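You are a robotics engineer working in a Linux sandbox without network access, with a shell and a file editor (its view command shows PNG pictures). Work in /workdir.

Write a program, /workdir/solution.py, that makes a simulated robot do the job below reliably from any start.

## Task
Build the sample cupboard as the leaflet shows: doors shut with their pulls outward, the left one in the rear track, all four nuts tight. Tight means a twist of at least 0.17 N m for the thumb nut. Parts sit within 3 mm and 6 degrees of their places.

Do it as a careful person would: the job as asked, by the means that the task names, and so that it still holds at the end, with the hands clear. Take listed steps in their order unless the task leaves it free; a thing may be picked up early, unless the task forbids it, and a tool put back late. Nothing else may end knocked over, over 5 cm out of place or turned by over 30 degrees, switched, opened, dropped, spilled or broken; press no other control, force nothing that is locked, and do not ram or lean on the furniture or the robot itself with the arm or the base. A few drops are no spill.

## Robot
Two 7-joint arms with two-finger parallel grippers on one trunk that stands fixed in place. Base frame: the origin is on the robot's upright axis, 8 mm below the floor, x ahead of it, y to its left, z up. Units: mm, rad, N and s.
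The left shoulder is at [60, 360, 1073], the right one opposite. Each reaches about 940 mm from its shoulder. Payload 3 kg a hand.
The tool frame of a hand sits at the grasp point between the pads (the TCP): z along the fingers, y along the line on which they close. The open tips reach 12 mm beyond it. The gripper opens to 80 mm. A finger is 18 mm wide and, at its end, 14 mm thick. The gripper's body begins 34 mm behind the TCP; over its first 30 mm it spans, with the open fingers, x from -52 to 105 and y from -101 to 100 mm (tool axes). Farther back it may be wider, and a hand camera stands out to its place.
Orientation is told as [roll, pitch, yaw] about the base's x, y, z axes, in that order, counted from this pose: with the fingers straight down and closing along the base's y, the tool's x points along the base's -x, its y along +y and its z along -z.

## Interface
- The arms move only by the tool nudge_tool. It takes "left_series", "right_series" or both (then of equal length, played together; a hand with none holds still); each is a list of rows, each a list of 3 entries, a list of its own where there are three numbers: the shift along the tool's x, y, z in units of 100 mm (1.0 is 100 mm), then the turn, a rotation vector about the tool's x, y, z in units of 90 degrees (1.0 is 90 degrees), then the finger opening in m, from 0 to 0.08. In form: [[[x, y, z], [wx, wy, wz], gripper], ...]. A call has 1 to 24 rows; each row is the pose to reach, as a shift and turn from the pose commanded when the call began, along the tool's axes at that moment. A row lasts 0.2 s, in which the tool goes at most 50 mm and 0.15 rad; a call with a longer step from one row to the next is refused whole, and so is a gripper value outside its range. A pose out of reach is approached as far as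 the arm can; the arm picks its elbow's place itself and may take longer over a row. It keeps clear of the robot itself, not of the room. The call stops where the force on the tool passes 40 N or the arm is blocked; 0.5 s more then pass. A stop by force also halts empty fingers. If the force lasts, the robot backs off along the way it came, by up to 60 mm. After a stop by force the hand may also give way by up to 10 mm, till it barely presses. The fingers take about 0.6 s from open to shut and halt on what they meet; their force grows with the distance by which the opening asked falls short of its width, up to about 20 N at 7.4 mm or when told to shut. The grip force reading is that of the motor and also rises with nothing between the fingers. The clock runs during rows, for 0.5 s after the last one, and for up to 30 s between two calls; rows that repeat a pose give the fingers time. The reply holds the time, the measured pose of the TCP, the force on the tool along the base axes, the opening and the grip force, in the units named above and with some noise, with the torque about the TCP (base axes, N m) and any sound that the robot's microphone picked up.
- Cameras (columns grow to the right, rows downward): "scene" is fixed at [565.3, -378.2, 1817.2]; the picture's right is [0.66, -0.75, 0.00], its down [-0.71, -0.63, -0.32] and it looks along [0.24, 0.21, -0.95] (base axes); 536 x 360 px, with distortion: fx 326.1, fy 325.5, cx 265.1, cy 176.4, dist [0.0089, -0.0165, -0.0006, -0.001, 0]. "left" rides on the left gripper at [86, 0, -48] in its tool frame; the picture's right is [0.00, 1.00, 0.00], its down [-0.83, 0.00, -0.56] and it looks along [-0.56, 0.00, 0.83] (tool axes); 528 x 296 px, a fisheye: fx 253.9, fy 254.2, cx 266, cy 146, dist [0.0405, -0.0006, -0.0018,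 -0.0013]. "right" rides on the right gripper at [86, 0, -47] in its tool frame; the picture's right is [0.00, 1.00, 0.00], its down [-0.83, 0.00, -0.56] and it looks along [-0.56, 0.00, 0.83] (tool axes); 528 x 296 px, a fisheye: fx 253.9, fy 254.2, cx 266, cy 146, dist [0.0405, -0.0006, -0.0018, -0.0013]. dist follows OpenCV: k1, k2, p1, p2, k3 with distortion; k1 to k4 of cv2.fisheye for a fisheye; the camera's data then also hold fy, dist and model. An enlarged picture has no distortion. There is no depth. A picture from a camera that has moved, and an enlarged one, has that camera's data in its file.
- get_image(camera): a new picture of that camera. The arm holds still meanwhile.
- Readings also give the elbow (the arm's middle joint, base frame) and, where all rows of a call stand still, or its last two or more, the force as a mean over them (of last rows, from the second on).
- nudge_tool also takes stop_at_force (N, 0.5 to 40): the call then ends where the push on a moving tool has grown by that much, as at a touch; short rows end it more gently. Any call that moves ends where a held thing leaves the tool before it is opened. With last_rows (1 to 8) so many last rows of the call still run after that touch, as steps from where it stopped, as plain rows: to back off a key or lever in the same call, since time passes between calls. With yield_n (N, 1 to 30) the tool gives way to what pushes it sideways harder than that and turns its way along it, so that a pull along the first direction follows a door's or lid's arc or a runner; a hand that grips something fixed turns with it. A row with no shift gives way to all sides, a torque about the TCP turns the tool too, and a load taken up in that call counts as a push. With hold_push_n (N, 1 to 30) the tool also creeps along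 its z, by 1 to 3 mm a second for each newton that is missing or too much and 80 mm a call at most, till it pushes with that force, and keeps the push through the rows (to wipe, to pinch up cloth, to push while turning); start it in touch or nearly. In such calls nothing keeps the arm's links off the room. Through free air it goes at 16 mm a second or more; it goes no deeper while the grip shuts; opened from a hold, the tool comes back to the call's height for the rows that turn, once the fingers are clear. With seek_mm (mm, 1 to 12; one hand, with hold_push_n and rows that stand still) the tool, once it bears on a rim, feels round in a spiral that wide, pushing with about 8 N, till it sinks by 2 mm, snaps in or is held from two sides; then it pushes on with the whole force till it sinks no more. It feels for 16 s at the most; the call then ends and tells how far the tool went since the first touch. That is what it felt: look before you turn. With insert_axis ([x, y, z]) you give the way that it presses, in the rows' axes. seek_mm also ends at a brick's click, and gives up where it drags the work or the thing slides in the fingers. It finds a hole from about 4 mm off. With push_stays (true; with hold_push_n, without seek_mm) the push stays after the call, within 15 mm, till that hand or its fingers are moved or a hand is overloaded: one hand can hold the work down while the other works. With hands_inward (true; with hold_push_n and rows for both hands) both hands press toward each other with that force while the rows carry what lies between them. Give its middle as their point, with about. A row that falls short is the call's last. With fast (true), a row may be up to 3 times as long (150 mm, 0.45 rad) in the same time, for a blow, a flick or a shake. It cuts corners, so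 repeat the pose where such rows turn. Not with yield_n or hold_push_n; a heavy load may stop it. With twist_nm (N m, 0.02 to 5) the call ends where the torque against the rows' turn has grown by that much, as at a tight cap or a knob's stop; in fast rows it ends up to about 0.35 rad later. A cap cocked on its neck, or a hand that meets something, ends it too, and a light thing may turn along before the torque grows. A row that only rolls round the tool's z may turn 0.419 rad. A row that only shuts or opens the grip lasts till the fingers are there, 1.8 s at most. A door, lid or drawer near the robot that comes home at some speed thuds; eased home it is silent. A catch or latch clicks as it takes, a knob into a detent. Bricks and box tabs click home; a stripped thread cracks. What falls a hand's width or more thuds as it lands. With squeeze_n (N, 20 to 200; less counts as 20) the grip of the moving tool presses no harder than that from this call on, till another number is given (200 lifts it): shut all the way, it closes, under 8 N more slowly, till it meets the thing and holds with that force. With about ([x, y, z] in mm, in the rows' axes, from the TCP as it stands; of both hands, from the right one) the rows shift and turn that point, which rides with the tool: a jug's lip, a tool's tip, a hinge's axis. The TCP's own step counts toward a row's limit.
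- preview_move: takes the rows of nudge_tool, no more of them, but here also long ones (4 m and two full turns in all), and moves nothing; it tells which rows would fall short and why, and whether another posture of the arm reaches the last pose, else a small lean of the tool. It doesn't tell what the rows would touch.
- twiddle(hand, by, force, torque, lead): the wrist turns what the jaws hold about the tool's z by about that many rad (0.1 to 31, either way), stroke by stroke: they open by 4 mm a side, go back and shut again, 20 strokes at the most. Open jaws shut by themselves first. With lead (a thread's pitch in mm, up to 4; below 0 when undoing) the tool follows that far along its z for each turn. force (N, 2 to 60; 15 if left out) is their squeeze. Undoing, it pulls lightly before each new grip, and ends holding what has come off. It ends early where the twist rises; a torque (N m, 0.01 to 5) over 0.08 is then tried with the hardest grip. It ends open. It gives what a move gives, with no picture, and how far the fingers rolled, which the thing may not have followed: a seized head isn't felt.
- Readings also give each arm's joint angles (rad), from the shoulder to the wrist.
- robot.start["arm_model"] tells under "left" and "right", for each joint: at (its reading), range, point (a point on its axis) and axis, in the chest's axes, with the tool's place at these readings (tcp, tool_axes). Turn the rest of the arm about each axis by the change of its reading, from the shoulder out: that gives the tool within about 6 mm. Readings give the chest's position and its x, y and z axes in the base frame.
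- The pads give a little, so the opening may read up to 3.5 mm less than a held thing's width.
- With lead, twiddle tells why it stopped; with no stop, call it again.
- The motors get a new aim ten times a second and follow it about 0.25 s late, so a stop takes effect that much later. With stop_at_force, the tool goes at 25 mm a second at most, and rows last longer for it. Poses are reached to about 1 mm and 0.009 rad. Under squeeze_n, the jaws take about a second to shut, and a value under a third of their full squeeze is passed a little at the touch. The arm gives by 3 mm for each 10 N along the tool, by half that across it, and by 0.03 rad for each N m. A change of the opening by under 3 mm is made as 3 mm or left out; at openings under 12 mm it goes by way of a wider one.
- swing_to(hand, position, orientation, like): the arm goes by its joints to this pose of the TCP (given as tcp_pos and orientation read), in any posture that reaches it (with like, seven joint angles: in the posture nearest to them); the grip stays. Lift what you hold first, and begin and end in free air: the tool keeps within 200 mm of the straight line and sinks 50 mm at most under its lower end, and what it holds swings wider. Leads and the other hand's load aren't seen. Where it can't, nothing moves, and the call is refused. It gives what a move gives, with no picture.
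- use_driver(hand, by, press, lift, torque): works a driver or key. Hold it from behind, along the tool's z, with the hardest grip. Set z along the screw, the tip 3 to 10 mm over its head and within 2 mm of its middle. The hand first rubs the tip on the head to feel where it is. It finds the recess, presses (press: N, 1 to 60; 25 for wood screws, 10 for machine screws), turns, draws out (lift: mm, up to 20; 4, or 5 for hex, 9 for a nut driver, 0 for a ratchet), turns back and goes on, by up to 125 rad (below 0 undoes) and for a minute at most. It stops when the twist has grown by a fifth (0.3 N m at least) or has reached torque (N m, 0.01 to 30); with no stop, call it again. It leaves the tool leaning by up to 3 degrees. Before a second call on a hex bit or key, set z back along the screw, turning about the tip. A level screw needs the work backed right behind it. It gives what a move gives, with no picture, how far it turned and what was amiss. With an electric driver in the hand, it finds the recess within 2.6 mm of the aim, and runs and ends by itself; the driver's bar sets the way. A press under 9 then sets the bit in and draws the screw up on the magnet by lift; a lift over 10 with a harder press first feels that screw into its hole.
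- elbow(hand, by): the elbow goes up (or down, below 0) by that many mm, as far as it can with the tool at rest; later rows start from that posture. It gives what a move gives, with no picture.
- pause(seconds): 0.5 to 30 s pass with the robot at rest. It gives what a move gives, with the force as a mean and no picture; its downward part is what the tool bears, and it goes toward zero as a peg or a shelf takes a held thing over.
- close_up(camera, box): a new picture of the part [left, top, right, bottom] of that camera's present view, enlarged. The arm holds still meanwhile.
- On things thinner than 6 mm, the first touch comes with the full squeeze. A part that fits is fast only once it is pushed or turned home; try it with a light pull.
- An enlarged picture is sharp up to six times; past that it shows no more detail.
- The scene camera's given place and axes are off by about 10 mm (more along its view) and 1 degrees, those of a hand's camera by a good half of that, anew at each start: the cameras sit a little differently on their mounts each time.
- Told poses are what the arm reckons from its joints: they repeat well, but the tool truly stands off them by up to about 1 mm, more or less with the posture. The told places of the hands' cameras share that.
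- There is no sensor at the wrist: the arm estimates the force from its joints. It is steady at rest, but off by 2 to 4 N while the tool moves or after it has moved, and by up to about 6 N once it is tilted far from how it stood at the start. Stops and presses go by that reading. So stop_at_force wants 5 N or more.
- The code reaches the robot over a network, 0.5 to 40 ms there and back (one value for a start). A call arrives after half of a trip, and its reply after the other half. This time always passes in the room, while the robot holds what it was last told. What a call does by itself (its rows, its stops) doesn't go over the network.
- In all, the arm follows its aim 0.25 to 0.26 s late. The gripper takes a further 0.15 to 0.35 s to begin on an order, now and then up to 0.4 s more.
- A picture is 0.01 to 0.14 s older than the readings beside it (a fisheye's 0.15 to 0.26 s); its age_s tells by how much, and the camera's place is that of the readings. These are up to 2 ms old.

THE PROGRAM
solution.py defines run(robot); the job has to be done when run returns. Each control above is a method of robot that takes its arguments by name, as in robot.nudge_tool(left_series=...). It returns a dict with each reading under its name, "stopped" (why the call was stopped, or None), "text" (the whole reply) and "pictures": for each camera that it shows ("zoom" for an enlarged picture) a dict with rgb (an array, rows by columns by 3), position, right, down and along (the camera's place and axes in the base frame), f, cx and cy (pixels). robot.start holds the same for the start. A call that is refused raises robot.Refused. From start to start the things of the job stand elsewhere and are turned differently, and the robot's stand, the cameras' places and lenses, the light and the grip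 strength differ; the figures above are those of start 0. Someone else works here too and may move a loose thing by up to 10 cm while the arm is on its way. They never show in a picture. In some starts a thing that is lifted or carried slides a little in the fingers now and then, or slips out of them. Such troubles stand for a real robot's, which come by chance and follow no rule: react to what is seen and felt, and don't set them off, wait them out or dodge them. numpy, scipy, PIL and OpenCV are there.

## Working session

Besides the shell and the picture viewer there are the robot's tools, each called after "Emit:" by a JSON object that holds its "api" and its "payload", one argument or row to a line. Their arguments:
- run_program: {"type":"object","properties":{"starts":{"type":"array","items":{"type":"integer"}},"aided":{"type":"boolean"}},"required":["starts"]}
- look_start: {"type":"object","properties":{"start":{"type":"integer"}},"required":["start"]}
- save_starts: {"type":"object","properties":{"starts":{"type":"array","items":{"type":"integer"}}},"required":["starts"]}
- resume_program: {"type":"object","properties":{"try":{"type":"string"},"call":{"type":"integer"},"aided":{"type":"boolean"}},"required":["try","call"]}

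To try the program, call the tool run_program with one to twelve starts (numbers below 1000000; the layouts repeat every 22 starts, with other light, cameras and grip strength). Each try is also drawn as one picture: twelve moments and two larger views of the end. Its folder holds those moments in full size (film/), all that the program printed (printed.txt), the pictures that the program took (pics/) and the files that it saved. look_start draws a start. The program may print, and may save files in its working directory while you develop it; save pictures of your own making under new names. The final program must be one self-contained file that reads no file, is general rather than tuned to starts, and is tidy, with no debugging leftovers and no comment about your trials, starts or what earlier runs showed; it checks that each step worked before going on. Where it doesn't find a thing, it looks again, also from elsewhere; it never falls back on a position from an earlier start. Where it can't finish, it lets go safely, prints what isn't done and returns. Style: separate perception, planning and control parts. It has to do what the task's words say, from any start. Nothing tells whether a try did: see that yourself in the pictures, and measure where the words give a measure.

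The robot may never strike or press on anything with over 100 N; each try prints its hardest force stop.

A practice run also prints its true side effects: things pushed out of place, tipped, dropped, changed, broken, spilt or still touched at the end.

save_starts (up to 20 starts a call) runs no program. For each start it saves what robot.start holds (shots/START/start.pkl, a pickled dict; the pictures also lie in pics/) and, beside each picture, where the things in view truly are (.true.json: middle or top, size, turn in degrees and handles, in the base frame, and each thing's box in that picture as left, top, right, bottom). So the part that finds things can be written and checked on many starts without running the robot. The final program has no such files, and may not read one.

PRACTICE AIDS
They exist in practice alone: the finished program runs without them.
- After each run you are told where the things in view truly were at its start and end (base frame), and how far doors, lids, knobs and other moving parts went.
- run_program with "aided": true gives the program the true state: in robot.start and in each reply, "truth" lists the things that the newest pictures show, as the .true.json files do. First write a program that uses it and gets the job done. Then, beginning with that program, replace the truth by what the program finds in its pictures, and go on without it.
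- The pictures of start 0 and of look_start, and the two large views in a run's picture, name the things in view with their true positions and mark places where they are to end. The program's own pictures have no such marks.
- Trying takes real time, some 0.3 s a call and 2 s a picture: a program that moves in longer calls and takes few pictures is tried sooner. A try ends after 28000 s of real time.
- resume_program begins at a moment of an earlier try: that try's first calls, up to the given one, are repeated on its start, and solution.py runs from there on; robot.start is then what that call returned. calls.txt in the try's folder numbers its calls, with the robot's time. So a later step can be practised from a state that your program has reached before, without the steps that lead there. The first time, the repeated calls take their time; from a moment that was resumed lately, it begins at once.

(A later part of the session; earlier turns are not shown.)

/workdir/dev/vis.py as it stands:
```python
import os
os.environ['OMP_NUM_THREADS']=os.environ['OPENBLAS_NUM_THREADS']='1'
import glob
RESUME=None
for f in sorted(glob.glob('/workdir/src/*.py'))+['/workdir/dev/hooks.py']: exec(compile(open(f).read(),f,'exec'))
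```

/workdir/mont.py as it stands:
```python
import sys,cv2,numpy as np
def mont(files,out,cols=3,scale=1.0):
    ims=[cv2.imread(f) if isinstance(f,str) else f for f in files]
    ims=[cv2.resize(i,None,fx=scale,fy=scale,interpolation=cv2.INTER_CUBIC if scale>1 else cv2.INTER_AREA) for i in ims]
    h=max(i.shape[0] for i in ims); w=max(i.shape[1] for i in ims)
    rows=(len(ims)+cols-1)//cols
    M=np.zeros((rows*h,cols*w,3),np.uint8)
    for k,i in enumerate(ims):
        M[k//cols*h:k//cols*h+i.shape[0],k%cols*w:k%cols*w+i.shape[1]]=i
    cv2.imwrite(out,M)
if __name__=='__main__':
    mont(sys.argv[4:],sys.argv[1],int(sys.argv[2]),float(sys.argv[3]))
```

```bash
cd /workdir && cat src/54_survey.py src/52_mover.py; cat dev/hooks.py; cat dev/special_drop.py
```

```text
# ======================================================================
# Looking round
# ======================================================================

USUAL_TABLE = 745.0
OVERLOOKS = ((340, 120, 130), (440, 160, 110), (280, 80, 170))      # ahead of, inside and above the shoulder
# Where the base is seen from to calibrate a camera: bearing, distance, height and the hand's turn.
CALIBRATION_STANDS = ((0.0, 200, 330, (0, 0, 0)), (0.3, 130, 270, (0, 0, 0.5)), (0.0, 230, 260, (0, -0.45, 0)),
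                      (-0.5, 150, 280, (0, 0, -0.4)), (-0.7, 110, 330, (0.4, 0, 0)), (-1.5, 120, 300, (0, 0, 0)),
                      (-0.3, 260, 300, (0, -0.2, 0.4)), (0.3, 280, 340, (0, -0.2, -0.3)))
# How each hand searches for a part: from how many sides, whether where it has been seen into already, and how far out.
SEARCHES = ((2, True, 200), (1, False, 200), (2, False, 390))


def overlook(arm, table):
    """Views of the table before a hand, tile by tile, and a last one of what stands behind."""
    x, y = arm.tool[:2, 3]
    tiles = [(around(x + ahead, 340), around(y + arm.sign * aside, 330), (table, table + 60))
             for ahead in (100, 420) for aside in (-220, 80, 380)]
    return arm.look(*[list(itertools.product(*tile)) for tile in [*tiles, ((600, 1200), span(800), (table, table + 150))]])


def first_look(link):
    """Looks over the table, from elsewhere too, till the base is seen: the scene and each hand's views."""
    for spot in OVERLOOKS:
        for arm in sorted(link.arms, key=lambda arm: arm.sign * arm.tool[1, 3]):
            goal = arm.before_shoulder(*spot)
            above = raised(arm.aim, max(0.0, goal[2, 3] - arm.aim[2, 3] - 80))
            arm.travel(between(arm.aim, above, 22, 0.07) + between(above, goal, 22, 0.07))
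        looks = [overlook(arm, USUAL_TABLE) for arm in link.arms]
        for views in looks:
            base = find_base(views[:-1], USUAL_TABLE)
            if base:
                return Scene(base), looks
    raise Trouble("the cupboard's base is nowhere to be seen")


class Scout:
    """Takes the cameras where they are needed and keeps the scene up to date."""

    def __init__(self, mover):
        self.mover, self.link, self.scene = mover, mover.link, mover.scene

    def calibrate(self, arm):
        """Finds how the hand's camera sits on its mount, from views of the base and of the fingers."""
        base, offset = self.scene.base, arm.camera.offset
        self.mover.park(self.link.other(arm))
        ahead = np.arctan2(*(base.middle - arm.shoulder)[1::-1])
        views = []
        for bearing, reach, height, turn in CALIBRATION_STANDS:
            tool = (at(*base.pose[:3, 3], yaw=ahead + arm.sign * bearing)
                    @ pose((-reach, 0, height), np.array(turn) * (arm.sign, 1, arm.sign)) @ FINGERS_DOWN)
            if len(views) < 6 and self.mover.try_to_go(arm, tool):
                views += arm.look(base.corners)
        finger_view, = arm.look(apply(arm.tool, list(itertools.product((-9, 12), span(arm.gap + 52), (-8, 22)))))
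        finger_view.arms = []
        marks = Body(finger_marks(round(arm.gap)), arm.tool)
        for _ in range(3):
            score = reconcile([(base, views), (marks, [finger_view])],
                              {base: (8, 8, 8, 0.002, 0.002, 0.05), offset: (8, 8, 8, 0.015, 0.015, 0.015)})
            dbg("calibrated", arm.side, len(views), round(score, 2), ps(base.pose), step_between(at(), offset.pose) * K6)  #DBG
            if score > SEEN:
                base.pose = upright(base.pose)
                return base.pose[2, 3]
        raise Trouble(f"the {arm.side} camera could not be calibrated")

    def survey(self, looks):
        """Calibrates the cameras and finds the kit, beginning with the views that showed the base."""
        self.scene.table = np.mean([self.calibrate(arm) for arm in self.link.arms])
        for spot in [*OVERLOOKS[1:], OVERLOOKS[0], None]:
            if take_stock(self.scene, [view for views in looks for view in views[:-1]], [views[-1] for views in looks]):
                for arm in self.link.arms:
                    arm.wall = self.scene.corner
                return
            looks = spot and self.look_round(spot)
        raise Trouble("not all parts of the kit are to be seen")

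    def look_round(self, spot):
        looks = []
        for arm in self.link.arms:
            self.mover.park(arm)
        for arm in self.link.arms:
            self.mover.try_to_go(arm, arm.before_shoulder(*spot))
            looks.append(overlook(arm, self.scene.table))
        return looks

    def visit(self, space, probes, count, stands=STANDS):
        """Takes a hand to so many stations that show the probes from different sides; yields at each."""
        arm, been = space.arm, []
        stations = plan_stations(space, probes, self.scene.things + self.link.other(arm).bodies()[:6], stands)
        while stations and len(been) < count:
            station = max(stations, key=lambda s: s.worth_beside(been or stations) if count > 1 else s.worth)
            stations.remove(station)
            arm.opening = WIDE_OPEN
            if self.mover.try_to_go(arm, station.tool):
                dbg("  station", arm.side, round(np.degrees(station.bearing)), round(1e3 * station.worth, 1), len(stations))  #DBG
                been.append(station)
                yield

    def check_facing(self, arm, top):
        """Looks under the top's long edges, from low down, to see on which side its rails are."""
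        self.mover.park(self.link.other(arm))
        underneath = apply(top.pose, list(itertools.product((-123, 123), (-58, -60, -62, 62, 60, 58), [-9.5])))
        evidence = 0.0
        for _ in self.visit(self.mover.space(arm), [underneath[:6], underneath[6:]], 3, STANDS[:0:-1]):
            views = arm.look(top.corners)
            self.measure(top, views)
            evidence += facing_evidence(top, views, self.scene.things)
            dbg("  facing", round(evidence, 1), apply(inverse(top.pose), arm.camera.pose(arm.tool)[:3, 3]))  #DBG
            keep("facing", views=views, part=top, scene=self.scene)  #DBG
            if abs(evidence) > 4:
                break
        if evidence < 0:
            top.pose = top.pose @ HALF_TURN

    def measure(self, part, views):
        """Measures a resting part where it was last seen."""
        others, lean = without(self.scene.things, part), 0.04 if part.shape in PANELS else 0.006
        if part.shape is NUT:
            fit = fit_nut(footing(part.pose), views, others)
        else:
            fit = locate(part, views, (3, 3, 0.7, lean, 0.006, 0.03), others)
        dbg("  measured", part.shape.name, round(fit.score, 2), step_between(part.pose, fit.pose) * K6)  #DBG
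        keep("measure", views=views, part=part, scene=self.scene)  #DBG
        if fit.score < (NUT_SEEN if part.shape is NUT else SEEN):
            raise Missing(part)
        turn = distance(part.pose, fit.pose)[1]
        self.scene.note(part, fit.pose)
        if turn > 0.3:
            raise Trouble(f"the {part.shape.name} lies another way than supposed")

    def check_places(self, arm, parts):
        """Looks whether some parts still lie where they did."""
        self.mover.park(self.link.other(arm))
        for _ in self.visit(self.mover.space(arm), [probes_on(*parts)], 1, STANDS[::-1]):
            for part in parts:
                if arm.camera.would_see(arm.tool, part.corners + UP, without(self.scene.things, part)).all():
                    self.measure(part, arm.look(part.corners))

    def searching_looks(self, part):
        """Views round a part's last place, then of what those left out, then of the whole table."""
        spots = self.scene.spots_round(part.middle, SEARCHES[-1][-1])
        apart, unseen = np.linalg.norm((spots - part.middle)[:, :2], axis=1), np.ones(len(spots), bool)
        tiles = np.round((spots - part.middle) / 170) @ (1, 10, 100) * (part.shape is NUT)
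        arms = sorted(self.link.arms, key=lambda arm: np.linalg.norm(arm.shoulder - part.middle))
        for (count, afresh, reach), arm in itertools.product(SEARCHES, arms):
            wanted = (apart < reach) & (unseen | afresh)
            self.mover.park(self.link.other(arm))
            for _ in self.visit(self.mover.space(arm), [spots[wanted]], count) if wanted.any() else ():
                shown = wanted & arm.camera.would_see(arm.tool, spots, self.scene.things)
                regions = (spots[wanted & (tiles == tile)] for tile in np.unique(tiles[shown]))
                yield arm.look(*[np.vstack([region, region + part.shape.height * UP]) for region in regions])
                unseen &= ~shown
        for spot in OVERLOOKS:
            yield [view for views in self.look_round(spot) for view in views[:-1]]

    def search(self, part):
        earlier = []
        for views in self.searching_looks(part):
            if views and find_again(self.scene, part, views, earlier[-5:]):
                return
            earlier += views
        raise Trouble(f"the {part.shape.name} is nowhere to be seen")

    def sight(self, worker, seat, tools):
        """The other hand measures the held part against the cupboard, clear of the worker at these poses."""
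        watcher, part, scene = self.link.other(worker), worker.part, self.scene
        rods = apply(scene.base.pose, [(x + 4 * s, y + 4 * s, ROD_TIP - down)
                                       for x, y in ROD_PLACES for s in SIGNS for down in (0, 8, 16)])
        apart = np.linalg.norm((rods - part.middle)[:, :2], axis=1)
        rods = rods[apart < apart.min() + 40]
        space = self.mover.space(watcher, [None, *tools], ARM_GAP + 15)
        views, offsets = [], []
        for _ in self.visit(space, [probes_on(part), probes_on(scene.base), rods], 2):
            offsets.append(Offset(watcher.camera.offset.pose))
            views += watcher.look(scene.base.corners, np.vstack([part.corners, part.corners - 50 * UP]),
                                  offset=offsets[-1])
        len(offsets) < 2 and dbg("SHORT", "stations")  #DBG
        tool = worker.exact_tool()
        keep("sight", views=views, part=part, scene=scene, tool=tool, seat=seat, offsets=offsets)  #DBG
        measure_held(scene, part, tool, [scene.fitted[post] for post in seat.posts], views, offsets)
        dbg("  held", step_between(worker.hold, inverse(tool) @ part.pose) * K6)  #DBG
        worker.hold = inverse(tool) @ part.pose
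        dbg("  facing", part.shape in TELLTALES and round(facing_evidence(part, views, scene.things)))  #DBG
        if part.shape in TELLTALES and facing_evidence(part, views, scene.things) < -5:
            worker.hold, worker.origin = worker.hold @ HALF_TURN, worker.origin @ HALF_TURN
            raise Trouble(f"the {part.shape.name} is the wrong way round")

    def inspecting_looks(self, worker, part):
        """Views of a fitted part from where the hands are, then from two better places."""
        yield [view for arm in self.link.arms for view in arm.look(part.corners)]
        self.mover.park(self.link.other(worker))
        visits = self.visit(self.mover.space(worker), [probes_on(part), probes_on(self.scene.base)], 2)
        yield [view for _ in visits for view in worker.look(part.corners, self.scene.base.corners)]

    def inspect(self, worker, part, play=0.0):
        """Where a fitted part is seen, if at all; it gets a second look if it doesn't seem to be in its place."""
        for views in self.inspecting_looks(worker, part):
            keep("inspect", views=views, part=part, scene=self.scene)  #DBG
            found = measure_fitted(self.scene, part, views)
            if is_in_place(part, found, play):
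                break
        return found


class Mover:
    """Takes the arms about the scene on free ways."""

    def __init__(self, link, scene):
        self.link, self.scene = link, scene

    def space(self, arm, others_tools=(None,), arm_gap=ARM_GAP):
        """Where the arm can go while the other one stands as it does, or at any of these poses."""
        other = self.link.other(arm)
        return Space(arm, without(self.scene.obstacles, arm.part, other.part), arm.opening or arm.gap, arm.load,
                     [body for tool in others_tools for body in other.bodies(tool)], arm_gap)

    def alone(self, arm):
        return self.space(arm, ()).admitting(arm.aim)

    def try_to_go(self, arm, goal):
        """Goes there if there is a free way, and tells whether there was."""
        route = self.space(arm).admitting(arm.aim).route(arm.aim, goal)
        return route is not None and arm.travel(route)

    def go(self, arm, *goals):
        """Goes to the first of the goals that it has a way to; the other arm makes way if need be."""
        other = self.link.other(arm)
        for home in [None, *other.homes]:
            if (home is None or self.try_to_go(other, home)) and any(self.try_to_go(arm, goal) for goal in goals):
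                return
        raise Trouble(f"the {arm.side} arm has no free way")

    def park(self, arm):
        self.go(arm, *arm.homes)

    def make_way(self, arm, tools):
        """Takes the other arm back, as far as it takes to be well clear of this one at all these poses."""
        other, bodies = self.link.other(arm), [body for tool in tools for body in arm.bodies(tool)]
        self.go(other, *sorted(other.homes, key=lambda home: -clearance(bodies, other.bodies(home), 3 * ARM_GAP)))

    def go_over(self, arm, tool, least, then=()):
        """Goes to at least so high over a pose, with the other arm clear of it and of the poses after."""
        above = self.alone(arm).clear_above(tool, least)
        if above is None:
            raise Trouble(f"the {arm.side} hand has no room to come down")
        self.make_way(arm, [tool, above, *then])
        self.go(arm, above)

    def rise(self, arm, least=0.0):
        """Goes straight up till the arm can travel."""
        above = self.alone(arm).clear_above(arm.aim, least)
        if above is None or not arm.move(above, 15):
            raise Trouble(f"the {arm.side} hand can't rise")


# dev only
import sys, os, time, pickle, traceback
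sys.path.insert(0, '/workdir/dev'); sys.path.insert(0, '/workdir')
from log import Logged, load
from mont import mont
cv2.setNumThreads(1)
np.set_printoptions(precision=2, suppress=True, linewidth=200)
K6 = np.array([1, 1, 1, 1e3, 1e3, 1e3])
DEV = dict(robot=None, log=None, shots=0)
def ps(T): return '(%.1f %.1f %.1f|%.3f %.3f y%.2f)' % (*T[:3, 3], *(T[:2, 2]), np.degrees(yaw_of(T)))
def dbg(*a):
    r = DEV['robot']
    if r is None:
        if DEV.get('loud'): print(*a)
        return
    print('[%d %.0fs c%.0f]' % (r.n, r.clock, time.process_time()), *a, file=DEV['log'], flush=True)
def registry():
    g = globals(); reg = {}
    for k, v in list(g.items()):
        if isinstance(v, Shape) and k.isupper(): reg['shape:' + v.name] = v
    for step in STEPS:
        for seat in step: reg['seat:' + seat.name] = seat
    return reg
def _view_state(v):
    d = {k: x for k, x in v.__dict__.items() if k not in ('edges', 'edge_distances', 'image')}
    return d
def _view_set(v, d):
    v.__dict__.update(d); v.image = cv2.GaussianBlur(np.float32(cv2.imread(d['file'])[:, :, ::-1]), (0, 0), 0.6)
_view_init = View.__init__
def _view_new(v, picture, *a, **k):
    _view_init(v, picture, *a, **k); v.file = picture.get('file')
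View.__init__, View.__getstate__, View.__setstate__ = _view_new, _view_state, _view_set
def save(name, obj):
    ids = {id(v): k for k, v in registry().items()}; g = globals()
    class P(pickle.Pickler):
        def persistent_id(s, o):
            if isinstance(o, Logged): return 'robot'
            if isinstance(o, type) and g.get(o.__name__) is o and o.__module__ == Shape.__module__: return 'class:' + o.__name__
            return ids.get(id(o))
    with open(name, 'wb') as f: P(f).dump(obj)
def restore(name):
    reg = registry(); g = globals()
    class U(pickle.Unpickler):
        def persistent_load(s, k): return DEV['robot'] if k == 'robot' else g[k[6:]] if k.startswith('class:') else reg[k]
    with open(name, 'rb') as f: return U(f).load()
def keep(tag, **things):
    if DEV['robot'] is not None: save('%s_%04d.pkl' % (tag, DEV['robot'].n), things)
def draw(view, bodies, others=(), k=1):
    im = cv2.resize(np.clip(view.image, 0, 255).astype(np.uint8)[:, :, ::-1], None, fx=k, fy=k, interpolation=cv2.INTER_CUBIC).copy()
    for b in bodies:
        o = Outline(b, view, [c for c in [*bodies, *others] if c is not b])
        if not len(o): continue
        o.find_edges(4); s = o.matches(np.zeros(len(o)), 0.9)[1]
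        for p, q in zip(o.pixels, s):
            x, y = np.round((p + .5) * k - .5).astype(int); im[y:y + 2, x:x + 2] = (0, 255, 0) if q > 0.4 else (0, 0, 255)
    return im
NAMES = {'cupboard base': BASE, 'corner post': POST, 'back panel': BACK, 'side panel': SIDE, 'sliding door': DOOR, 'divider panel': DIVIDER, 'lipped shelf': SHELF, 'cupboard top': TOP, 'thumb nut': NUT}
def check(bodies, truth):
    return [int(min([np.linalg.norm(b.middle - t['centre']) for b in bodies if b.shape is NAMES[t['name']]], default=999) + .5) for t in truth if t['name'] in NAMES]
_run = run
def run(robot):
    DEV['robot'] = Logged(robot); DEV['log'] = open('dbg.txt', 'w')
    try:
        if RESUME: DEV['robot'].n = int(RESUME[-8:-4]); resume(restore(RESUME))
        else: _run(DEV['robot'])
    except Exception:
        dbg(traceback.format_exc()); print(traceback.format_exc()[-100:])
    dbg('end')
def extra(r): return {k: v for k, v in r.items() if k not in ('text', 'pictures', 'truth', 'stopped', 'clock') and not k.startswith(('left_', 'right_', 'chest'))}
def resume(D):
    job = D['job']
    for arm in job.arms: arm.read(DEV['robot'].start)
    mend(job)
    if os.path.exists('/workdir/dev/special.py'): exec(open('/workdir/dev/special.py').read(), globals()); return special(job)
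    job.build(); job.withdraw()
def blockers(arm, tool, gap, obstacles, margin, load=None):
    P = Posture(arm, tool)
    if P.spare < 0: return ['posture %.0f b%.2f r%.2f' % (P.stretch, P.bend, P.spare_roll)]
    return ['%s/%s %.0f' % (b.shape.name, o.shape.name, c) for b in P.bodies(gap) + ([Body(load.shape, tool @ load.pose)] if load else []) for o in obstacles for c in [clearance([b], [o])] if c < margin]
def why(arms, part, place, obstacles, square=False, n=6):
    others = without(obstacles, part); out = []; o = HANDLING[part.shape].opening
    for T in Site(arms, part.shape, others).all_transfers(square):
        for yaw in even_turns(part.shape.symmetry or 2):
            a, b = blockers(T.arm, part.pose @ T.grasp, o, others, 2), blockers(T.arm, place @ at(yaw=yaw) @ T.grasp, o, others, 1)
            out.append((-min([9] + [-50 if x.startswith('posture') else float(x.split()[-1]) for x in a + b]), '%s %.2f %s pick %s put %s' % (T.arm.side, T.cost, ps(T.grasp @ FINGERS_DOWN), a[:3], b[:3])))
    print(len(out), 'options'); [print('  ', o[1]) for o in sorted(out)[:n]]
def where(e): return '>'.join(f.name for f in traceback.extract_tb(e.__traceback__)[1:])
def mend(job):
    if len(job.scene.room) < 3: job.scene.furnish(job.scene.corner)
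    if not hasattr(job, 'entered'): job.entered = []
    if not hasattr(job, 'done'):
        job.done = list(job.scene.fitted); job.workplace = job.worker = None
    for a in job.arms:
        if not hasattr(a, 'chain'):
            class R: start = pickle.load(open('/workdir/shots/0/start.pkl', 'rb'))
            b = Link(R).arms[SIDES.index(a.side)]; a.chain, a.roll_range, a.homes, a.wall = b.chain, b.roll_range, b.homes, job.scene.corner
            if not hasattr(a, 'joints'):
                a.joints = b.joints
                for f in between(b.tool, a.aim, 20, 0.07): a.joints = a.chain.reach(a.joints, f)[0]
def nut_truth(arm): return [(t['centre'][2], t['yaw']) for t in getattr(DEV['robot'], 'truth', None) or [] if t['name'] == 'thumb nut' and np.hypot(*(np.array(t['centre']) - arm.tool[:3, 3])[:2]) < 25]
def nuts_true(job):
    r=job.mover.link.call('get_image',camera='scene')
    return [(t['centre'],t['tilt']) for t in r['truth'] if t['name']=='thumb nut']
def special(job):
    sc=job.scene; rng=np.random.default_rng(1)
    job.advance=lambda seats: job.make_room()
    job.persist(NUT_SEATS); dbg('RESULT room',[ps(n.pose) for n in sc.spare(NUT)],nuts_true(job))
    for k in range(7):
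        nut=max(sc.spare(NUT),key=lambda n: min(sc.edge_gap(n),150)+rng.uniform(0,30))
        t=plan_parking(job.arms,nut,NUT_SEATS,sc.base.pose,sc); arm=t.arm
        try:
            job.fitter.take(t)
            tilt=rng.choice([0.0,0.5,0.9])
            job.mover.try_to_go(arm,raised(arm.aim,rng.uniform(30,120))@pose(turn=(0,tilt,0)))
            arm.part=None; arm.set_fingers(40); nut.pose=placed(arm.origin,np.r_[arm.tool[:2,3],sc.table])
        except Slipped: pass
        dbg('RESULT dropped',ps(arm.tool),nuts_true(job)); first=[1]
        def adv(seats):
            if first: first.pop(); raise Missing(nut)
            if is_fallen(nut) or not can_wait(job.arms,nut,NUT_SEATS,sc.base.pose,sc): dbg('RESULT aside',job.put_aside(nut,NUT_SEATS,sc.base.pose))
        job.advance=adv
        job.persist(NUT_SEATS); dbg('RESULT end',ps(nut.pose),nuts_true(job))
```

```bash
cd /workdir && W=170 dev/d 030_start155 "==|TROUBLE|SLIP|found" | tail -20; ls runs/030_start155/job_*
```

```text
130 TROUBLE the thumb nut slipped out of the fingers advance>make_room>put_aside>shift>set_down>go_over>go><genexpr>>try_to_go>travel>follow><genexpr>>_drive>check_hold
146 found thumb nut (811.4 -313.0 738.8|-0.000 -0.000 y0.00) (809.5 -308.9 739.2|0.000 -0.000 y0.00)
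187 == rear left post
229 == front left post
276 == front right post
326 == rear right post
374 == back panel
419 == right side panel
462 == left side panel
499 == divider
533 SLIP (589.5 -44.4 918.9|-0.001 -0.001 y174.61) (626.8 237.5 746.9|0.006 0.000 y-94.43)
555 TROUBLE the divider isn't in the cupboard advance>finish>check
576 found divider (588.8 -44.7 753.6|-0.000 -0.000 y174.65) (643.8 -157.9 753.6|0.000 -0.000 y-92.69)
576 TROUBLE no arm can bring the divider to its place advance>fill>plan
580 TROUBLE no arm can bring the divider to its place advance>fill>plan
584 TROUBLE no arm can bring the divider to its place advance>fill>plan
588 TROUBLE no arm can bring the divider to its place advance>fill>plan
592 TROUBLE no arm can bring the divider to its place advance>fill>plan
596 TROUBLE no arm can bring the divider to its place advance>fill>plan
600 TROUBLE no arm can bring the divider to its place advance>fill>plan
runs/030_start155/job_0075.pkl
runs/030_start155/job_0229.pkl
runs/030_start155/job_0276.pkl
runs/030_start155/job_0326.pkl
runs/030_start155/job_0374.pkl
runs/030_start155/job_0419.pkl
runs/030_start155/job_0462.pkl
runs/030_start155/job_0499.pkl
```

```bash
cd /workdir && cat src/16_cupboard.py src/50_control.py; cat dev/all.sh
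```

```text
# ======================================================================
# The cupboard and the workplace
# ======================================================================

SAG = 15.0              # how far a part may have slid down in the fingers
THREAD = 6.5            # how far a nut is screwed down its rod
TOLERANCE = (2.7, 0.1)  # how far a fitted part may be off its place, and turned


class Trouble(Exception):
    """A step didn't work out."""


class Missing(Trouble):
    """A part isn't where it should be."""

    def __init__(self, part, how="isn't where it was"):
        super().__init__(f"the {part.shape.name} {how}")
        self.part = part


class Slipped(Missing):
    """A part has left the fingers."""


@dataclass(eq=False)
class Seat:
    """A part's place on the base.

    depth is how far the part goes down in its close fit, and posts are the seats
    of the posts whose slots guide it. It goes down slide mm along its x from its
    place, and is let go drop mm over it.
    """
    name: str
    shape: Shape
    pose: np.ndarray
    depth: float
    posts: tuple = ()
    slide: float = 0.0
    drop: float = 0.0

    @property
    def hover(self):
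        """The height, a little over the rods, at which the part waits to be measured."""
        return ROD_TIP + 12 + SAG - self.pose[2, 3]


CORNERS = ("rear left", "rear right", "front left", "front right")
POST_SEATS = [Seat(f"{name} post", POST, at(x + 0.3 * np.sign(x), y + 0.3 * np.sign(y), FLOOR), 14, drop=8)
              for name, (x, y) in zip(CORNERS, ROD_PLACES)]
BACK_SEAT = Seat("back panel", BACK, at(0, 55, FLOOR), POST_HEIGHT, tuple(POST_SEATS[:2]))
SIDE_SEATS = [Seat("left side panel", SIDE, at(-135, 0, FLOOR, np.pi / 2), POST_HEIGHT, tuple(POST_SEATS[::2]), drop=10),
              Seat("right side panel", SIDE, at(135, 0, FLOOR, -np.pi / 2), POST_HEIGHT, tuple(POST_SEATS[1::2]), drop=10)]
DIVIDER_SEAT = Seat("divider", DIVIDER, at(0, -0.8, FLOOR, np.pi / 2), 15)
SHELF_SEAT = Seat("shelf", SHELF, at(0, 0, FLOOR + 68.3), POST_HEIGHT - 68.3, drop=11)
DOOR_SEATS = [Seat("left door", DOOR, at(-57.8, -49.2, FLOOR + 2), 18, slide=4),
              Seat("right door", DOOR, at(57.8, -60.8, FLOOR + 2, np.pi), 18, slide=4)]
TOP_SEAT = Seat("top", TOP, at(0, 0, FLOOR + POST_HEIGHT), ROD_TIP - FLOOR - POST_HEIGHT)
NUT_SEATS = [Seat(f"{name} nut", NUT, at(x, y, ROOF), ROD_TIP - ROOF, drop=THREAD - 0.5)
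             for name, (x, y) in zip(CORNERS, ROD_PLACES)]
WALL_SEATS = [*POST_SEATS, BACK_SEAT, *SIDE_SEATS]
STEPS = [POST_SEATS, [BACK_SEAT], SIDE_SEATS, [DIVIDER_SEAT], [SHELF_SEAT],
         DOOR_SEATS[:1], DOOR_SEATS[1:], [TOP_SEAT], NUT_SEATS]


def is_in_place(part, frame, play=0.0):
    """Whether a part that is seen at frame is at its supposed pose, or up to play mm over it."""
    if frame is None:
        return False
    miss = apply(frame, part.shape.middle) - part.middle
    miss[2] -= np.clip(miss[2], 0, play)
    return np.linalg.norm(miss) < TOLERANCE[0] and distance(part.pose, frame)[1] < TOLERANCE[1]


TABLE = Shape("table", [block((0, 900), (-2500, 0), (-40, -1))])
WALL = Shape("wall", [block((-900, 900), (-12, 100), (-700, 1200))])
CLUTTER = Shape("clutter", [block((0, 900), (-900, -35), (0, 60))])


class Scene:
    """What is known of the things on the table."""

    def __init__(self, base):
        self.base = base
        self.table = base.pose[2, 3]
        self.room = []          # the table, the wall at its left end and whatever lies right of the kit
        self.fixtures = []      # things that are no part of the cupboard
        self.loose = []         # parts that are still to go in
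        self.fitted = {}        # the part in each seat

    @property
    def cupboard(self):
        return [self.base, *self.fitted.values()]

    @property
    def things(self):
        return [*self.cupboard, *self.loose, *self.fixtures]

    @property
    def obstacles(self):
        return self.things + self.room

    @property
    def corner(self):
        """The table's front left corner, x pointing to its back."""
        return self.room[0].pose

    @property
    def extent(self):
        """The corners of all the things."""
        return np.concatenate([thing.corners for thing in self.things])

    def furnish(self, corner):
        """Sets up the room round the kit; to the right of it, the table isn't known to be free."""
        right = apply(inverse(corner), self.extent)[:, 1].min()
        self.room = [Body(TABLE, corner), Body(WALL, corner), Body(CLUTTER, corner @ at(y=right))]

    def edge_gap(self, body):
        """How far a body keeps from the table's front edge."""
        return apply(inverse(self.corner), body.corners)[:, 0].min()

    def is_over_base(self, body):
        return self.base.spans(body.middle)

    def is_on_table(self, body):
        """Whether a body stands upright on the bare table."""
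        return body.pose[2, 3] < self.table + 4

    def spots_round(self, point, reach):
        """A grid of points a little over the table, and over the cupboard once that has its top."""
        spots = (np.r_[point[:2] + shift, self.table + 20] for shift in itertools.product(range(-reach, reach + 1, 30), repeat=2))
        return np.array([spot + ROOF * UP * (TOP_SEAT in self.fitted and self.base.spans(spot))
                         for spot in spots if self.room[0].spans(spot)])

    def spare(self, shape):
        return [part for part in self.loose if part.shape is shape]

    def fit(self, seat, part):
        self.loose.remove(part)
        self.fitted[seat] = part

    def unfit(self, seat, frame):
        """Takes note that the part for a seat isn't in it, but at frame."""
        self.loose.append(self.fitted.pop(seat))
        self.loose[-1].pose = frame

    def group_of(self, body):
        """The bodies that move with this one; the first carries the others."""
        groups = [[carrier, *[part for part in self.loose if carrier.carries(part)]]
                  for carrier in self.fixtures if carrier.shape in (RACK, STAND)]
        return next((group for group in [self.cupboard, *groups] if body in group), [body])

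    def note(self, body, frame):
        """Takes note that a body is at frame; its group has slid along with it."""
        group = self.group_of(body)
        shift = frame @ inverse(body.pose)
        if body is not group[0]:
            shift = at(*frame[:2, 3], yaw=yaw_of(shift)) @ at(*-body.pose[:2, 3])
        for member in group:
            member.pose = shift @ member.pose
        body.pose = frame

    def place_of(self, seat):
        """The pose in which a part goes down into its seat."""
        place = self.base.pose @ seat.pose
        if not seat.posts:
            return place
        mouths = []
        for post in (self.fitted[post_seat] for post_seat in seat.posts):
            slots = [(10.4 * x, 10.4 * y, POST_HEIGHT) for x, y in ((1, 0), (0, 1), (-1, 0), (0, -1))]
            mouths.append(min(apply(inverse(place) @ post.pose, slots), key=lambda mouth: abs(mouth[0])))
        middle, run = np.mean(mouths, axis=0), mouths[1] - mouths[0]
        return place @ at(*middle[:2], yaw=np.arctan(run[1] / run[0]))


# ======================================================================
# Control
# ======================================================================

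ROW_LENGTH, ROW_ANGLE, ROLL_ANGLE, ROWS_A_CALL = 45.0, 0.142, 0.4, 20
WIDE_OPEN = 80.0
SURROUNDINGS = 55.0 * np.vstack([np.eye(3), -np.eye(3)])    # a view shows at least so much round its target


class Camera:
    """A hand's fisheye camera."""

    def __init__(self, picture, tool):
        self.mount = inverse(tool) @ camera_pose(picture)
        self.offset = Offset(np.eye(4))
        self.focal = picture["f"]
        self.centre = np.array([picture["cx"], picture["cy"]])
        self.distortion = np.r_[np.array(picture["dist"])[3::-1], 1.0]
        self.size = np.array(np.shape(picture["rgb"])[1::-1])

    def pose(self, tool):
        return tool @ self.mount @ self.offset.pose

    def pixels(self, tool, points):
        local = apply(inverse(self.pose(tool)), points)
        angle = np.minimum(1.4, np.arctan2(np.linalg.norm(local[:, :2], axis=1), local[:, 2]))
        radius = self.focal * angle * np.polyval(self.distortion, angle ** 2)
        return self.centre + radius[:, None] * unit(local[:, :2])

    def would_see(self, tool, points, bodies):
        """Which points would be in the picture, with none of the bodies before them."""
        pixels = self.pixels(tool, points)
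        seen = ((pixels > 4) & (pixels < self.size - 4)).all(1)
        return unhidden(points, seen, self.pose(tool)[:3, 3], [*hand_bodies(tool, WIDE_OPEN)[:2], *bodies], -0.3)


class Link:
    """The robot's two arms; every reply updates the readings of both."""

    def __init__(self, robot):
        self.robot = robot
        self.arms = [Arm(self, side, robot.start) for side in SIDES]

    def other(self, arm):
        return without(self.arms, arm)[0]

    def call(self, control, **arguments):
        try:
            reply = getattr(self.robot, control)(**arguments)
        except self.robot.Refused as refusal:
            raise Trouble(f"the robot refused {control}: {refusal}") from refusal
        for arm in self.arms:
            arm.read(reply)
        return reply


class Arm:
    """One arm: its readings, the pose last commanded, its camera and what it holds."""

    def __init__(self, link, side, start):
        self.link, self.side = link, side
        self.sign = 1 if side == "left" else -1
        self.part = self.hold = self.origin = None
        self.read(start)
        self.aim, self.opening = self.tool, min(self.gap, WIDE_OPEN)
        self.at_rest = True
        model = start["arm_model"][side]
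        chest = pose(start["chest position"], Rotation.from_matrix(np.transpose(start["chest axes"])).as_rotvec())
        self.chain = Chain(model, chest, self.tool)
        self.shoulder = self.chain.points[0]
        self.wall = at(y=abs(self.shoulder[1]) + ELBOW_SIZE + 20)      # supposed to be close by till it is seen
        self.roll_range = np.sort(np.sign(np.dot(model["axis"][-1], model["tool_axes"][2])) * np.array(model["range"][-1]))
        self.camera = Camera(start["pictures"][side], self.tool)
        self.homes = [self.before_shoulder(250, inward, 110) for inward in (80, -30, -150)]

    def wall_gap(self, point):
        return (self.wall[:3, 3] - point) @ self.wall[:3, 1]

    def before_shoulder(self, ahead, inward, up):
        """The pose with the fingers down at this offset from the shoulder."""
        return pose(self.shoulder + (ahead, -self.sign * inward, up)) @ FINGERS_DOWN

    def read(self, reply):
        if f"{self.side}_tcp_pos" in reply:
            turn = Rotation.from_euler("xyz", reply[f"{self.side}_orientation"]).as_rotvec()
            self.stands_at(pose(reply[f"{self.side}_tcp_pos"], turn) @ FINGERS_DOWN)
            self.force = np.array(reply[f"{self.side}_contact_force"])
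            self.moment = np.array(reply[f"{self.side}_moment"])
            self.joints = np.array(reply[f"{self.side}_joint angles"])
            self.gap = max(0.0, reply[f"{self.side}_finger_gap"])

    def stands_at(self, tool):
        self.tool = tool
        if self.part:
            self.part.pose = tool @ self.hold

    @property
    def load(self):
        """What the hand holds, in the tool's frame."""
        return Body(self.part.shape, self.hold) if self.part else None

    def bodies(self, tool=None):
        """The arm and its load, as they stand or as they would with the tool elsewhere."""
        tool = self.tool if tool is None else tool
        return Posture(self, tool).bodies(self.gap) + ([Body(self.part.shape, tool @ self.hold)] if self.part else [])

    def _series(self, frames):
        steps = [step_between(self.aim, frame) for frame in frames]
        return {f"{self.side}_series": [[(step[:3] / 100).tolist(), (step[3:] / (np.pi / 2)).tolist(), self.opening / 1000]
                                        for step in steps]}

    def _drive(self, control, goal, **arguments):
        """Makes a call that moves the tool; tells whether it got to the goal."""
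        reply = self.link.call(control, **arguments)
        arrived = not reply["stopped"] and not any("out of reach" in key for key in reply)
        self.aim, self.at_rest = goal if arrived else self.tool, False
        self.check_hold()
        return arrived

    def check_hold(self):
        """Notices a part that has left the fingers; it is supposed back where it came from, or under the hand."""
        if self.part and self.gap < HANDLING[self.part.shape].thickness / 2:
            part, self.part = self.part, None
            dbg("SLIP", ps(part.pose), ps(self.origin))  #DBG
            way = (part.pose - self.origin)[:2, 3]
            part.pose = at(*way) @ self.origin if np.linalg.norm(way) > 10 else self.origin
            raise Slipped(part, "slipped out of the fingers")

    def follow(self, frames, **limits):
        """Leads the tool through the poses, one a row; tells whether it got to the end."""
        batches = [frames[first:first + ROWS_A_CALL] for first in range(0, len(frames), ROWS_A_CALL)]
        return all(self._drive("nudge_tool", batch[-1], **self._series(batch), **limits) for batch in batches)

    def move(self, goal, row=ROW_LENGTH, **limits):
        return self.follow(between(self.aim, goal, row, ROW_ANGLE), **limits)

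    def travel(self, frames):
        """Follows a route of close poses, fast but gently at both ends; tells whether the arm could reach them all."""
        rows = [self.aim]
        for k, (frame, following) in enumerate(zip(frames, frames[1:])):
            length, angle = distance(rows[-1], following)
            if length > ROW_LENGTH or angle > ROW_ANGLE or k in (0, len(frames) - 2):
                rows.append(frame)
        rows = rows[1:] + frames[-1:]
        while rows:
            batch = rows[:self.set_elbow(rows[:ROWS_A_CALL])]
            if not batch or any("fall short" in key for key in self.link.call("preview_move", **self._series(batch))):
                dbg("SHORT", self.side, len(batch), len(rows))  #DBG
                return False
            if not self.follow(batch):
                raise Trouble(f"the {self.side} arm was stopped on its way")
            rows = rows[len(batch):]
        self.set_elbow([self.aim])
        return True

    def set_elbow(self, rows):
        """Swivels the elbow, if that helps it to keep to its plan along the rows; tells how many it can then do."""
        swivel, count = plan_swivel(self, rows)
        turn = Rotation.from_matrix((self.aim @ FINGERS_DOWN)[:3, :3]).as_euler("xyz")
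        swivel and dbg("  swivel", self.side, len(swivel), count, len(rows))  #DBG
        for joints in swivel:
            if not self._drive("swing_to", self.aim, hand=self.side, position=self.aim[:3, 3].tolist(),
                               orientation=turn.tolist(), like=joints.tolist()):
                raise Trouble(f"the {self.side} elbow was stopped")
        return count

    def wind_back(self, start, opening):
        """Opens the fingers and rolls the hand back to the start of a stroke."""
        self.set_fingers(opening)
        angle = yaw_of(inverse(start) @ self.aim)
        rolls = [start @ at(yaw=yaw) for yaw in np.linspace(angle, 0, int(abs(angle) / ROLL_ANGLE) + 2)]
        if not (self.move(rolls[0]) and self.follow(rolls[1:])):
            raise Trouble(f"the {self.side} hand can't turn back")

    def set_fingers(self, opening):
        """Opens or shuts the fingers and waits till they have stopped."""
        self.opening = opening
        self.follow([self.aim] * 3)
        for _ in range(4):
            before = self.gap
            if abs(self.gap - opening) < 3:
                return
            self.follow([self.aim])
            if abs(self.gap - before) < 0.5:
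                return

    def rest(self):
        if not self.at_rest:
            self.link.call("pause", seconds=0.7)
            for arm in self.link.arms:
                arm.at_rest = True

    def _close_up(self, box):
        for arm in self.link.arms:
            arm.rest()
        picture = self.link.call("close_up", camera=self.side, box=np.ravel(box).tolist())["pictures"]["zoom"]
        self.stands_at(camera_pose(picture) @ inverse(self.camera.mount))
        return picture

    def exact_tool(self):
        """The tool's pose as told with a picture, which is steadier than the readings."""
        self._close_up([self.camera.centre - 20, self.camera.centre + 20])
        self.check_hold()
        return self.tool

    def look(self, *targets, offset=None):
        """An enlarged view of each set of points that lies before the camera."""
        views = []
        for points in targets:
            pixels = self.camera.pixels(self.tool, np.vstack([points, np.mean(points, axis=0) + SURROUNDINGS]))
            box = np.clip([pixels.min(0) - 4, pixels.max(0) + 4], 0, self.camera.size)
            if (box[1] - box[0]).min() >= 8:
                picture = self._close_up(box)
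                arms = hand_bodies(self.tool, self.gap)[:2] + self.link.other(self).bodies()[:6]
                views.append(View(picture, offset or self.camera.offset, arms))
        return views


cd /workdir; timeout 1500 python3 dev/rehearse.py $(seq 110 120) > /tmp/r1 2>&1 & timeout 1500 python3 dev/rehearse.py $(seq 121 131) > /tmp/r2 2>&1; wait
cat /tmp/r1 /tmp/r2 | sed -E 's/[a-z]+:[lr]0\.[0-7] //g; s/thum:/n/g; s/corn:/p/g; s/\.[0-9]( |\()/ /g'; python3 mont.py /tmp/a.png 4 0.85 /tmp/map1*.png
```

```bash
cd /workdir && python3 build.py && (nohup bash dev/all.sh > /tmp/all.txt 2>&1 &) ; sleep 5; python3 build.py resume runs/030_start155/job_0499.pkl; head -30 dev/rehearse.py; cat build.py
```

```text
2965 lines
2965 lines
"""kinematic rehearsal of the plan with a fake robot"""
exec(open('/workdir/dev/vis.py').read())
ROWS=[0]
ST=dict(sw=0,wall=999,stray=0,tw=0)
def follow(s,frames,**k):
    ROWS[0]+=len(frames)+2.5
    if 'twist_nm' in k:
        ST['tw']+=1
        if ST['tw']%3!=1: return False
        if len(frames)<19: OUT.append('stroke%d'%len(frames))
    for a,b in zip([s.aim]+list(frames),frames):
        d=distance(a,b); assert d[0]<50 and d[1]<(0.15 if d[0]>1e-3 else 0.41),d
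        if Posture(s,b).stretch>FULL_STRETCH+3 or abs(Posture(s,a).roll-Posture(s,b).roll)>1: print('   !! posture',s.side,ps(b),Posture(s,b).stretch,Posture(s,a).roll,Posture(s,b).roll)
        for f in between(a,b,23,0.075): s.joints,e=s.chain.reach(s.joints,f)
        ST['wall']=min(ST['wall'],int(s.wall_gap(e))); ST['stray']=max(ST['stray'],int(np.linalg.norm(e-Posture(s,b).elbow)))
        if s.wall_gap(e)<125: dbg('wall',int(s.wall_gap(e)),int(s.wall_gap(Posture(s,b).elbow)),ps(b),[f.name for f in traceback.extract_stack()[-6:-1]])
        if not s.chain.allows(s.joints) and 'LIMIT' not in OUT[-1:]: OUT.append('LIMIT'); dbg('limit',s.side,s.joints)
    s.aim=frames[-1]; s.stands_at(s.aim); s.gap=s.opening if s.opening else TH[0]; return True
TH=[8]; Arm.follow=follow; Arm.rest=lambda s:None; Arm.exact_tool=lambda s:s.tool; Arm.look=lambda s,*a,**k:[]
def meas(s,part,views): TH[0]=HANDLING[part.shape].thickness
measure_fitted=lambda scene,part,views:part.pose; Scout.measure=meas; measure_held=lambda *a:1; facing_evidence=lambda *a:30
def call(s,c,**k):
    if c=='swing_to': s.arms[SIDES.index(k['hand'])].joints=np.array(k['like']); ST['sw']+=1
    if c=='twiddle' and k['by']<7: OUT.append('by%.1f'%k['by'])
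    return dict(stopped='torque' if c=='twiddle' else None)
Link.call=call
OUT=[]; DEPTH=[]
def dbg(*a):
    if DEV.get('loud'): print('%.0f'%(time.time()-t),*a)
    if a[0] in('SHORT','TROUBLE'): OUT.append(' '.join(map(str,a[:2])))
"""python3 build.py [final | resume PKL]"""
import sys,glob,os
text=''.join(open(f).read() for f in sorted(glob.glob('/workdir/src/*.py')))
if sys.argv[1:2]==['final']:
    text=''.join(l for l in text.splitlines(True) if not l.rstrip().endswith('#DBG'))
else:
    text+='\n\nRESUME=%r\n'%(os.path.abspath(sys.argv[2]) if sys.argv[1:2]==['resume'] else None)+open('/workdir/dev/hooks.py').read()
compile(text,'solution.py','exec'); open('/workdir/solution.py','w').write(text); print(len(text.splitlines()),'lines')
```

Emit:
{"api": "resume_program", "payload": {
  "try": "030_start155",
  "call": 499,
  "aided": true
}}

```text
start 155: the program ran to its end; ended at 2069 s after 900 calls; force stops 0; side effects: none; picture: runs/031_start155/film.png
truly, at the start (base frame, mm): cupboard base middle [700.0, -54.0, 823.0], turned -91.0 degrees; corner post middle [563.0, -280.0, 815.0], turned -98.0 degrees; corner post middle [623.0, -288.0, 815.0], turned -98.0 degrees; corner post middle [682.0, -296.0, 815.0], turned -98.0 degrees; corner post middle [741.0, -305.0, 815.0], turned -98.0 degrees; back panel middle [815.0, 253.0, 812.0], turned -94.0 degrees; side panel middle [679.0, 183.0, 812.0], turned -94.0 degrees; sliding door middle [696.0, 324.0, 810.0], turned -94.0 degrees; side panel middle [741.0, 179.0, 812.0], turned -94.0 degrees; sliding door middle [758.0, 320.0, 810.0], turned -94.0 degrees; divider panel middle [627.0, 238.0, 781.0], turned -94.0 degrees; lipped shelf middle [843.0, -48.0, 750.0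], turned -95.0 degrees; cupboard top middle [675.0, -460.0, 771.0], turned 157.0 degrees; thumb nut middle [569.0, 112.0, 746.0], turned 36.0 degrees; thumb nut middle [575.0, -45.0, 746.0], turned -94.0 degrees; thumb nut middle [541.0, -112.0, 746.0], turned 177.0 degrees
truly, at the end (base frame, mm): cupboard base middle [591.0, -46.0, 823.0], turned -95.0 degrees; corner post middle [523.0, -174.0, 819.0], turned -6.0 degrees; corner post middle [633.0, -185.0, 819.0], turned -95.0 degrees; corner post middle [549.0, 94.0, 819.0], turned -7.0 degrees; corner post middle [659.0, 83.0, 819.0], turned -4.0 degrees; back panel middle [646.0, -51.0, 819.0], turned -96.0 degrees; side panel middle [603.0, 82.0, 819.0], turned -6.0 degrees; sliding door middle [548.0, 16.0, 819.0], turned -96.0 degrees; side panel middle [578.0, -174.0, 819.0], turned 174.0 degrees; sliding door middle [525.0, -96.0, 819.0], turned 85.0 degrees; divider panel middle [590.0, -46.0, 788.0], turned 174.0 degrees; lipped shelf middle [591.0, -47.0, 835.0], turned -95.0 degrees; cupboard top middle [592.0, -45.0, 903.0], turned -95.0 degrees; thumb nut middle [549.0, 94.0, 902.0], turned 114.0 degrees; thumb nut middle [524.0, -175.0, 902.0], turned -24.0 degrees; thumb nut middle [633.0, -185.0, 902.0], turned -79.0 degrees
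```

```bash
cd /workdir; W=170 dev/d 031_start155 "==|TROUBLE|SLIP|found|tumbled|aside" | head -30; cat /tmp/all.txt | cut -c1-220
```

```text
499 == divider
533 SLIP (589.0 -44.1 920.4|0.002 0.003 y174.67) (626.8 237.4 747.2|0.007 0.001 y-94.47)
555 TROUBLE the divider isn't in the cupboard advance>finish>check
576 tumbled divider (582.5 -51.8 761.6|0.226 0.042 y161.62) 0.72 -7.3
576 tumbled divider (581.0 -64.3 851.4|0.641 0.725 y-46.78) 0.65 -8.5
576 tumbled divider (600.5 -85.5 861.7|0.639 0.721 y132.73) 0.57 -7.3
576 tumbled divider (598.9 -35.5 865.6|0.664 -0.681 y49.51) 0.53 -3.3
576 tumbled divider (579.4 -14.9 857.4|0.671 -0.676 y-130.28) 0.47 -1.8
576 tumbled divider (535.2 -114.2 838.0|0.626 0.732 y-45.51) 0.52 30.7
576 tumbled divider (607.8 -43.1 869.0|0.642 -0.700 y48.12) 0.54 -3.7
576 tumbled divider (537.2 -70.0 830.8|0.647 -0.698 y48.21) 0.46 22.1
576 tumbled divider (528.2 -136.0 829.6|0.111 0.993 y172.91) 0.42 22.4
576 tumbled divider (598.9 -34.6 865.1|0.664 -0.680 y-130.19) 0.55 -3.8
584 tumbled divider (581.9 -49.5 767.5|0.039 -0.048 y168.83) 0.42 -3.8
584 tumbled divider (609.0 -74.0 792.9|-0.935 0.033 y-111.07) 0.53 11.7
584 tumbled divider (537.9 -122.0 765.6|0.453 0.681 y-10.89) 0.54 -10.3
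584 tumbled divider (604.6 -2.8 867.4|0.543 -0.802 y-140.93) 0.5 -3.1
584 tumbled divider (590.4 -13.2 861.5|0.548 -0.794 y39.86) 0.48 -2.1
584 tumbled divider (557.8 -93.8 789.6|0.391 0.698 y-8.39) 0.63 17.1
584 tumbled divider (596.5 -55.0 864.4|0.750 0.571 y122.29) 0.48 -3.2
584 tumbled divider (556.6 -41.8 769.4|0.415 -0.032 y-7.11) 0.86 -0.3
584 tumbled divider (579.0 -62.5 850.5|0.634 0.732 y133.80) 0.5 -7.8
584 tumbled divider (531.2 -111.8 829.8|0.596 0.763 y-43.52) 0.5 30.4
584 found divider (588.7 -44.6 753.1|-0.000 -0.000 y174.67) (556.6 -41.8 769.4|0.415 -0.032 y-7.11)
584 == divider
626 == shelf
667 == left door
734 == right door
778 == top
830 == front left nut
110 shel:r3 [80s] back:l2 side:l2 TROUBLE no arm can bring the right side panel to its place TROUBLE no arm can bring the right side panel to its place TROUBLE no arm can bring the right side panel to its place TROUBLE n
111 nr0 nr0 nr2 [54s] side:l1 divi:l0 shel:r1 door:l0 [152,387,252] nr0 shallow th2 th4 do8 | 114 s cpu, 926 s robot sw 63 wall 128 stray 110
112 [66s] pr0 back:l1 side:l1 side:l2 divi:l1 shel:l2 door:l2 TROUBLE no arm can bring the right door to its place TROUBLE no arm can bring the right door to its place TROUBLE no arm can bring the right door to its place
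113 nl1 nl1 [48s] pl1 side:l0 divi:l0 door:l0 [-103,,315,,233] top:r0 nl0 shallow th2 th2 th2 si8 do8 th4 | 104 s cpu, 915 s robot sw 48 wall 243 stray 107
114 nl1 [82s] side:l1 door:l0 [158,384,252] nr1 shallow th2 th2 si8 do8 th2 th2 | 143 s cpu, 924 s robot sw 68 wall 211 stray 105
115 nr1 nr1 nr1 [46s] door:l1 door:l1 [133,394,267] top:r0 nl2 shallow th2 th2 th2 th2 si8 do8 do8 | 111 s cpu, 931 s robot sw 58 wall 140 stray 99
116 nl1 nr0 nl1 [65s] side:l0 divi:l0 door:l0 [103,403,252] nl1 shallow th2 th2 si8 do8 | 125 s cpu, 937 s robot sw 53 wall 222 stray 94
117 nl1 nl1 [53s] side:l0 divi:l2 door:l0 door:l1 [152,387,252] shallow th4 th2 th4 si8 do8 do8 | 122 s cpu, 914 s robot sw 72 wall 87 stray 111
118 [80s] pl1 pr0 back:l1 side:l0 shel:l1 door:l0 [-152,,293,,229] nl0 shallow si8 do8 th2 th2 | 139 s cpu, 929 s robot sw 64 wall 189 stray 116
119 nr1 shel:r4 [83s] back:l3 side:l3 TROUBLE no arm can bring the left side panel to its place TROUBLE no arm can bring the left side panel to its place TROUBLE no arm can bring the left side panel to its place TROUBLE 
120 nl1 [69s] pl0 pr1 side:l0 divi:l0 door:l0 [131,394,252] nl0 nl1 shallow th2 co8 si8 do8 | 123 s cpu, 920 s robot sw 43 wall 162 stray 94
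121 nl0 [50s] pl1 side:l0 divi:l0 door:l0 [-142,,370,,260] top:r2 nl0 shallow th2 th2 si8 do8 th4 | 107 s cpu, 918 s robot sw 36 wall 244 stray 87
122 nr0 nr0 [81s] back:l1 side:l1 shel:r2 door:l0 [,70,317,228] shallow th2 th2 do8 | 142 s cpu, 922 s robot sw 59 wall 223 stray 117
123 nl1 nr0 [58s] side:r1 divi:r1 door:l0 [103,403,252] shallow th2 th2 th2 th2 si8 do8 | 115 s cpu, 932 s robot sw 56 wall 108 stray 112
124 nl1 nr1 nr0 nl1 [97s] side:l1 divi:l2 door:l0 [,91,402,254] shallow th2 th2 th2 th2 si8 do8 th2 | 155 s cpu, 958 s robot sw 43 wall 137 stray 115
125 [61s] side:r1 door:l0 [165,381,252] shallow th2 th2 th2 do8 | 117 s cpu, 916 s robot sw 53 wall 208 stray 110
126 nr0 [64s] back:l4 side:r3 TROUBLE no arm can bring the left side panel to its place TROUBLE no arm can bring the left side panel to its place TROUBLE no arm can bring the left side panel to its place TROUBLE no arm c
127 nl1 [55s] side:l0 side:l0 divi:l1 door:l1 [145,390,252] shallow th2 th4 th2 si8 do8 | 117 s cpu, 933 s robot sw 23 wall 155 stray 104
128 nr0 [82s] pr1 pr0 pr1 side:l0 divi:l0 shel:l2 door:l0 [,97,402,264] shallow si8 sh4 do8 th4 | 150 s cpu, 935 s robot sw 66 wall 166 stray 109
129 nl1 nr0 nr1 [68s] side:l1 divi:l1 door:l0 [,96,404,252] shallow th2 th2 th4 th2 si8 do8 | 125 s cpu, 929 s robot sw 56 wall 166 stray 119
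130 nl0 [67s] pl1 pr0 side:l0 shel:l0 door:l0 [,-27,-398,,264] nl1 shallow th4 do8 | 126 s cpu, 924 s robot sw 47 wall 221 stray 116
131 nl1 [93s] pl0 side:l0 divi:l0 door:l0 [178,375,252] nr1 shallow th2 si8 do8 th4 | 145 s cpu, 938 s robot sw 45 wall 207 stray 103
```

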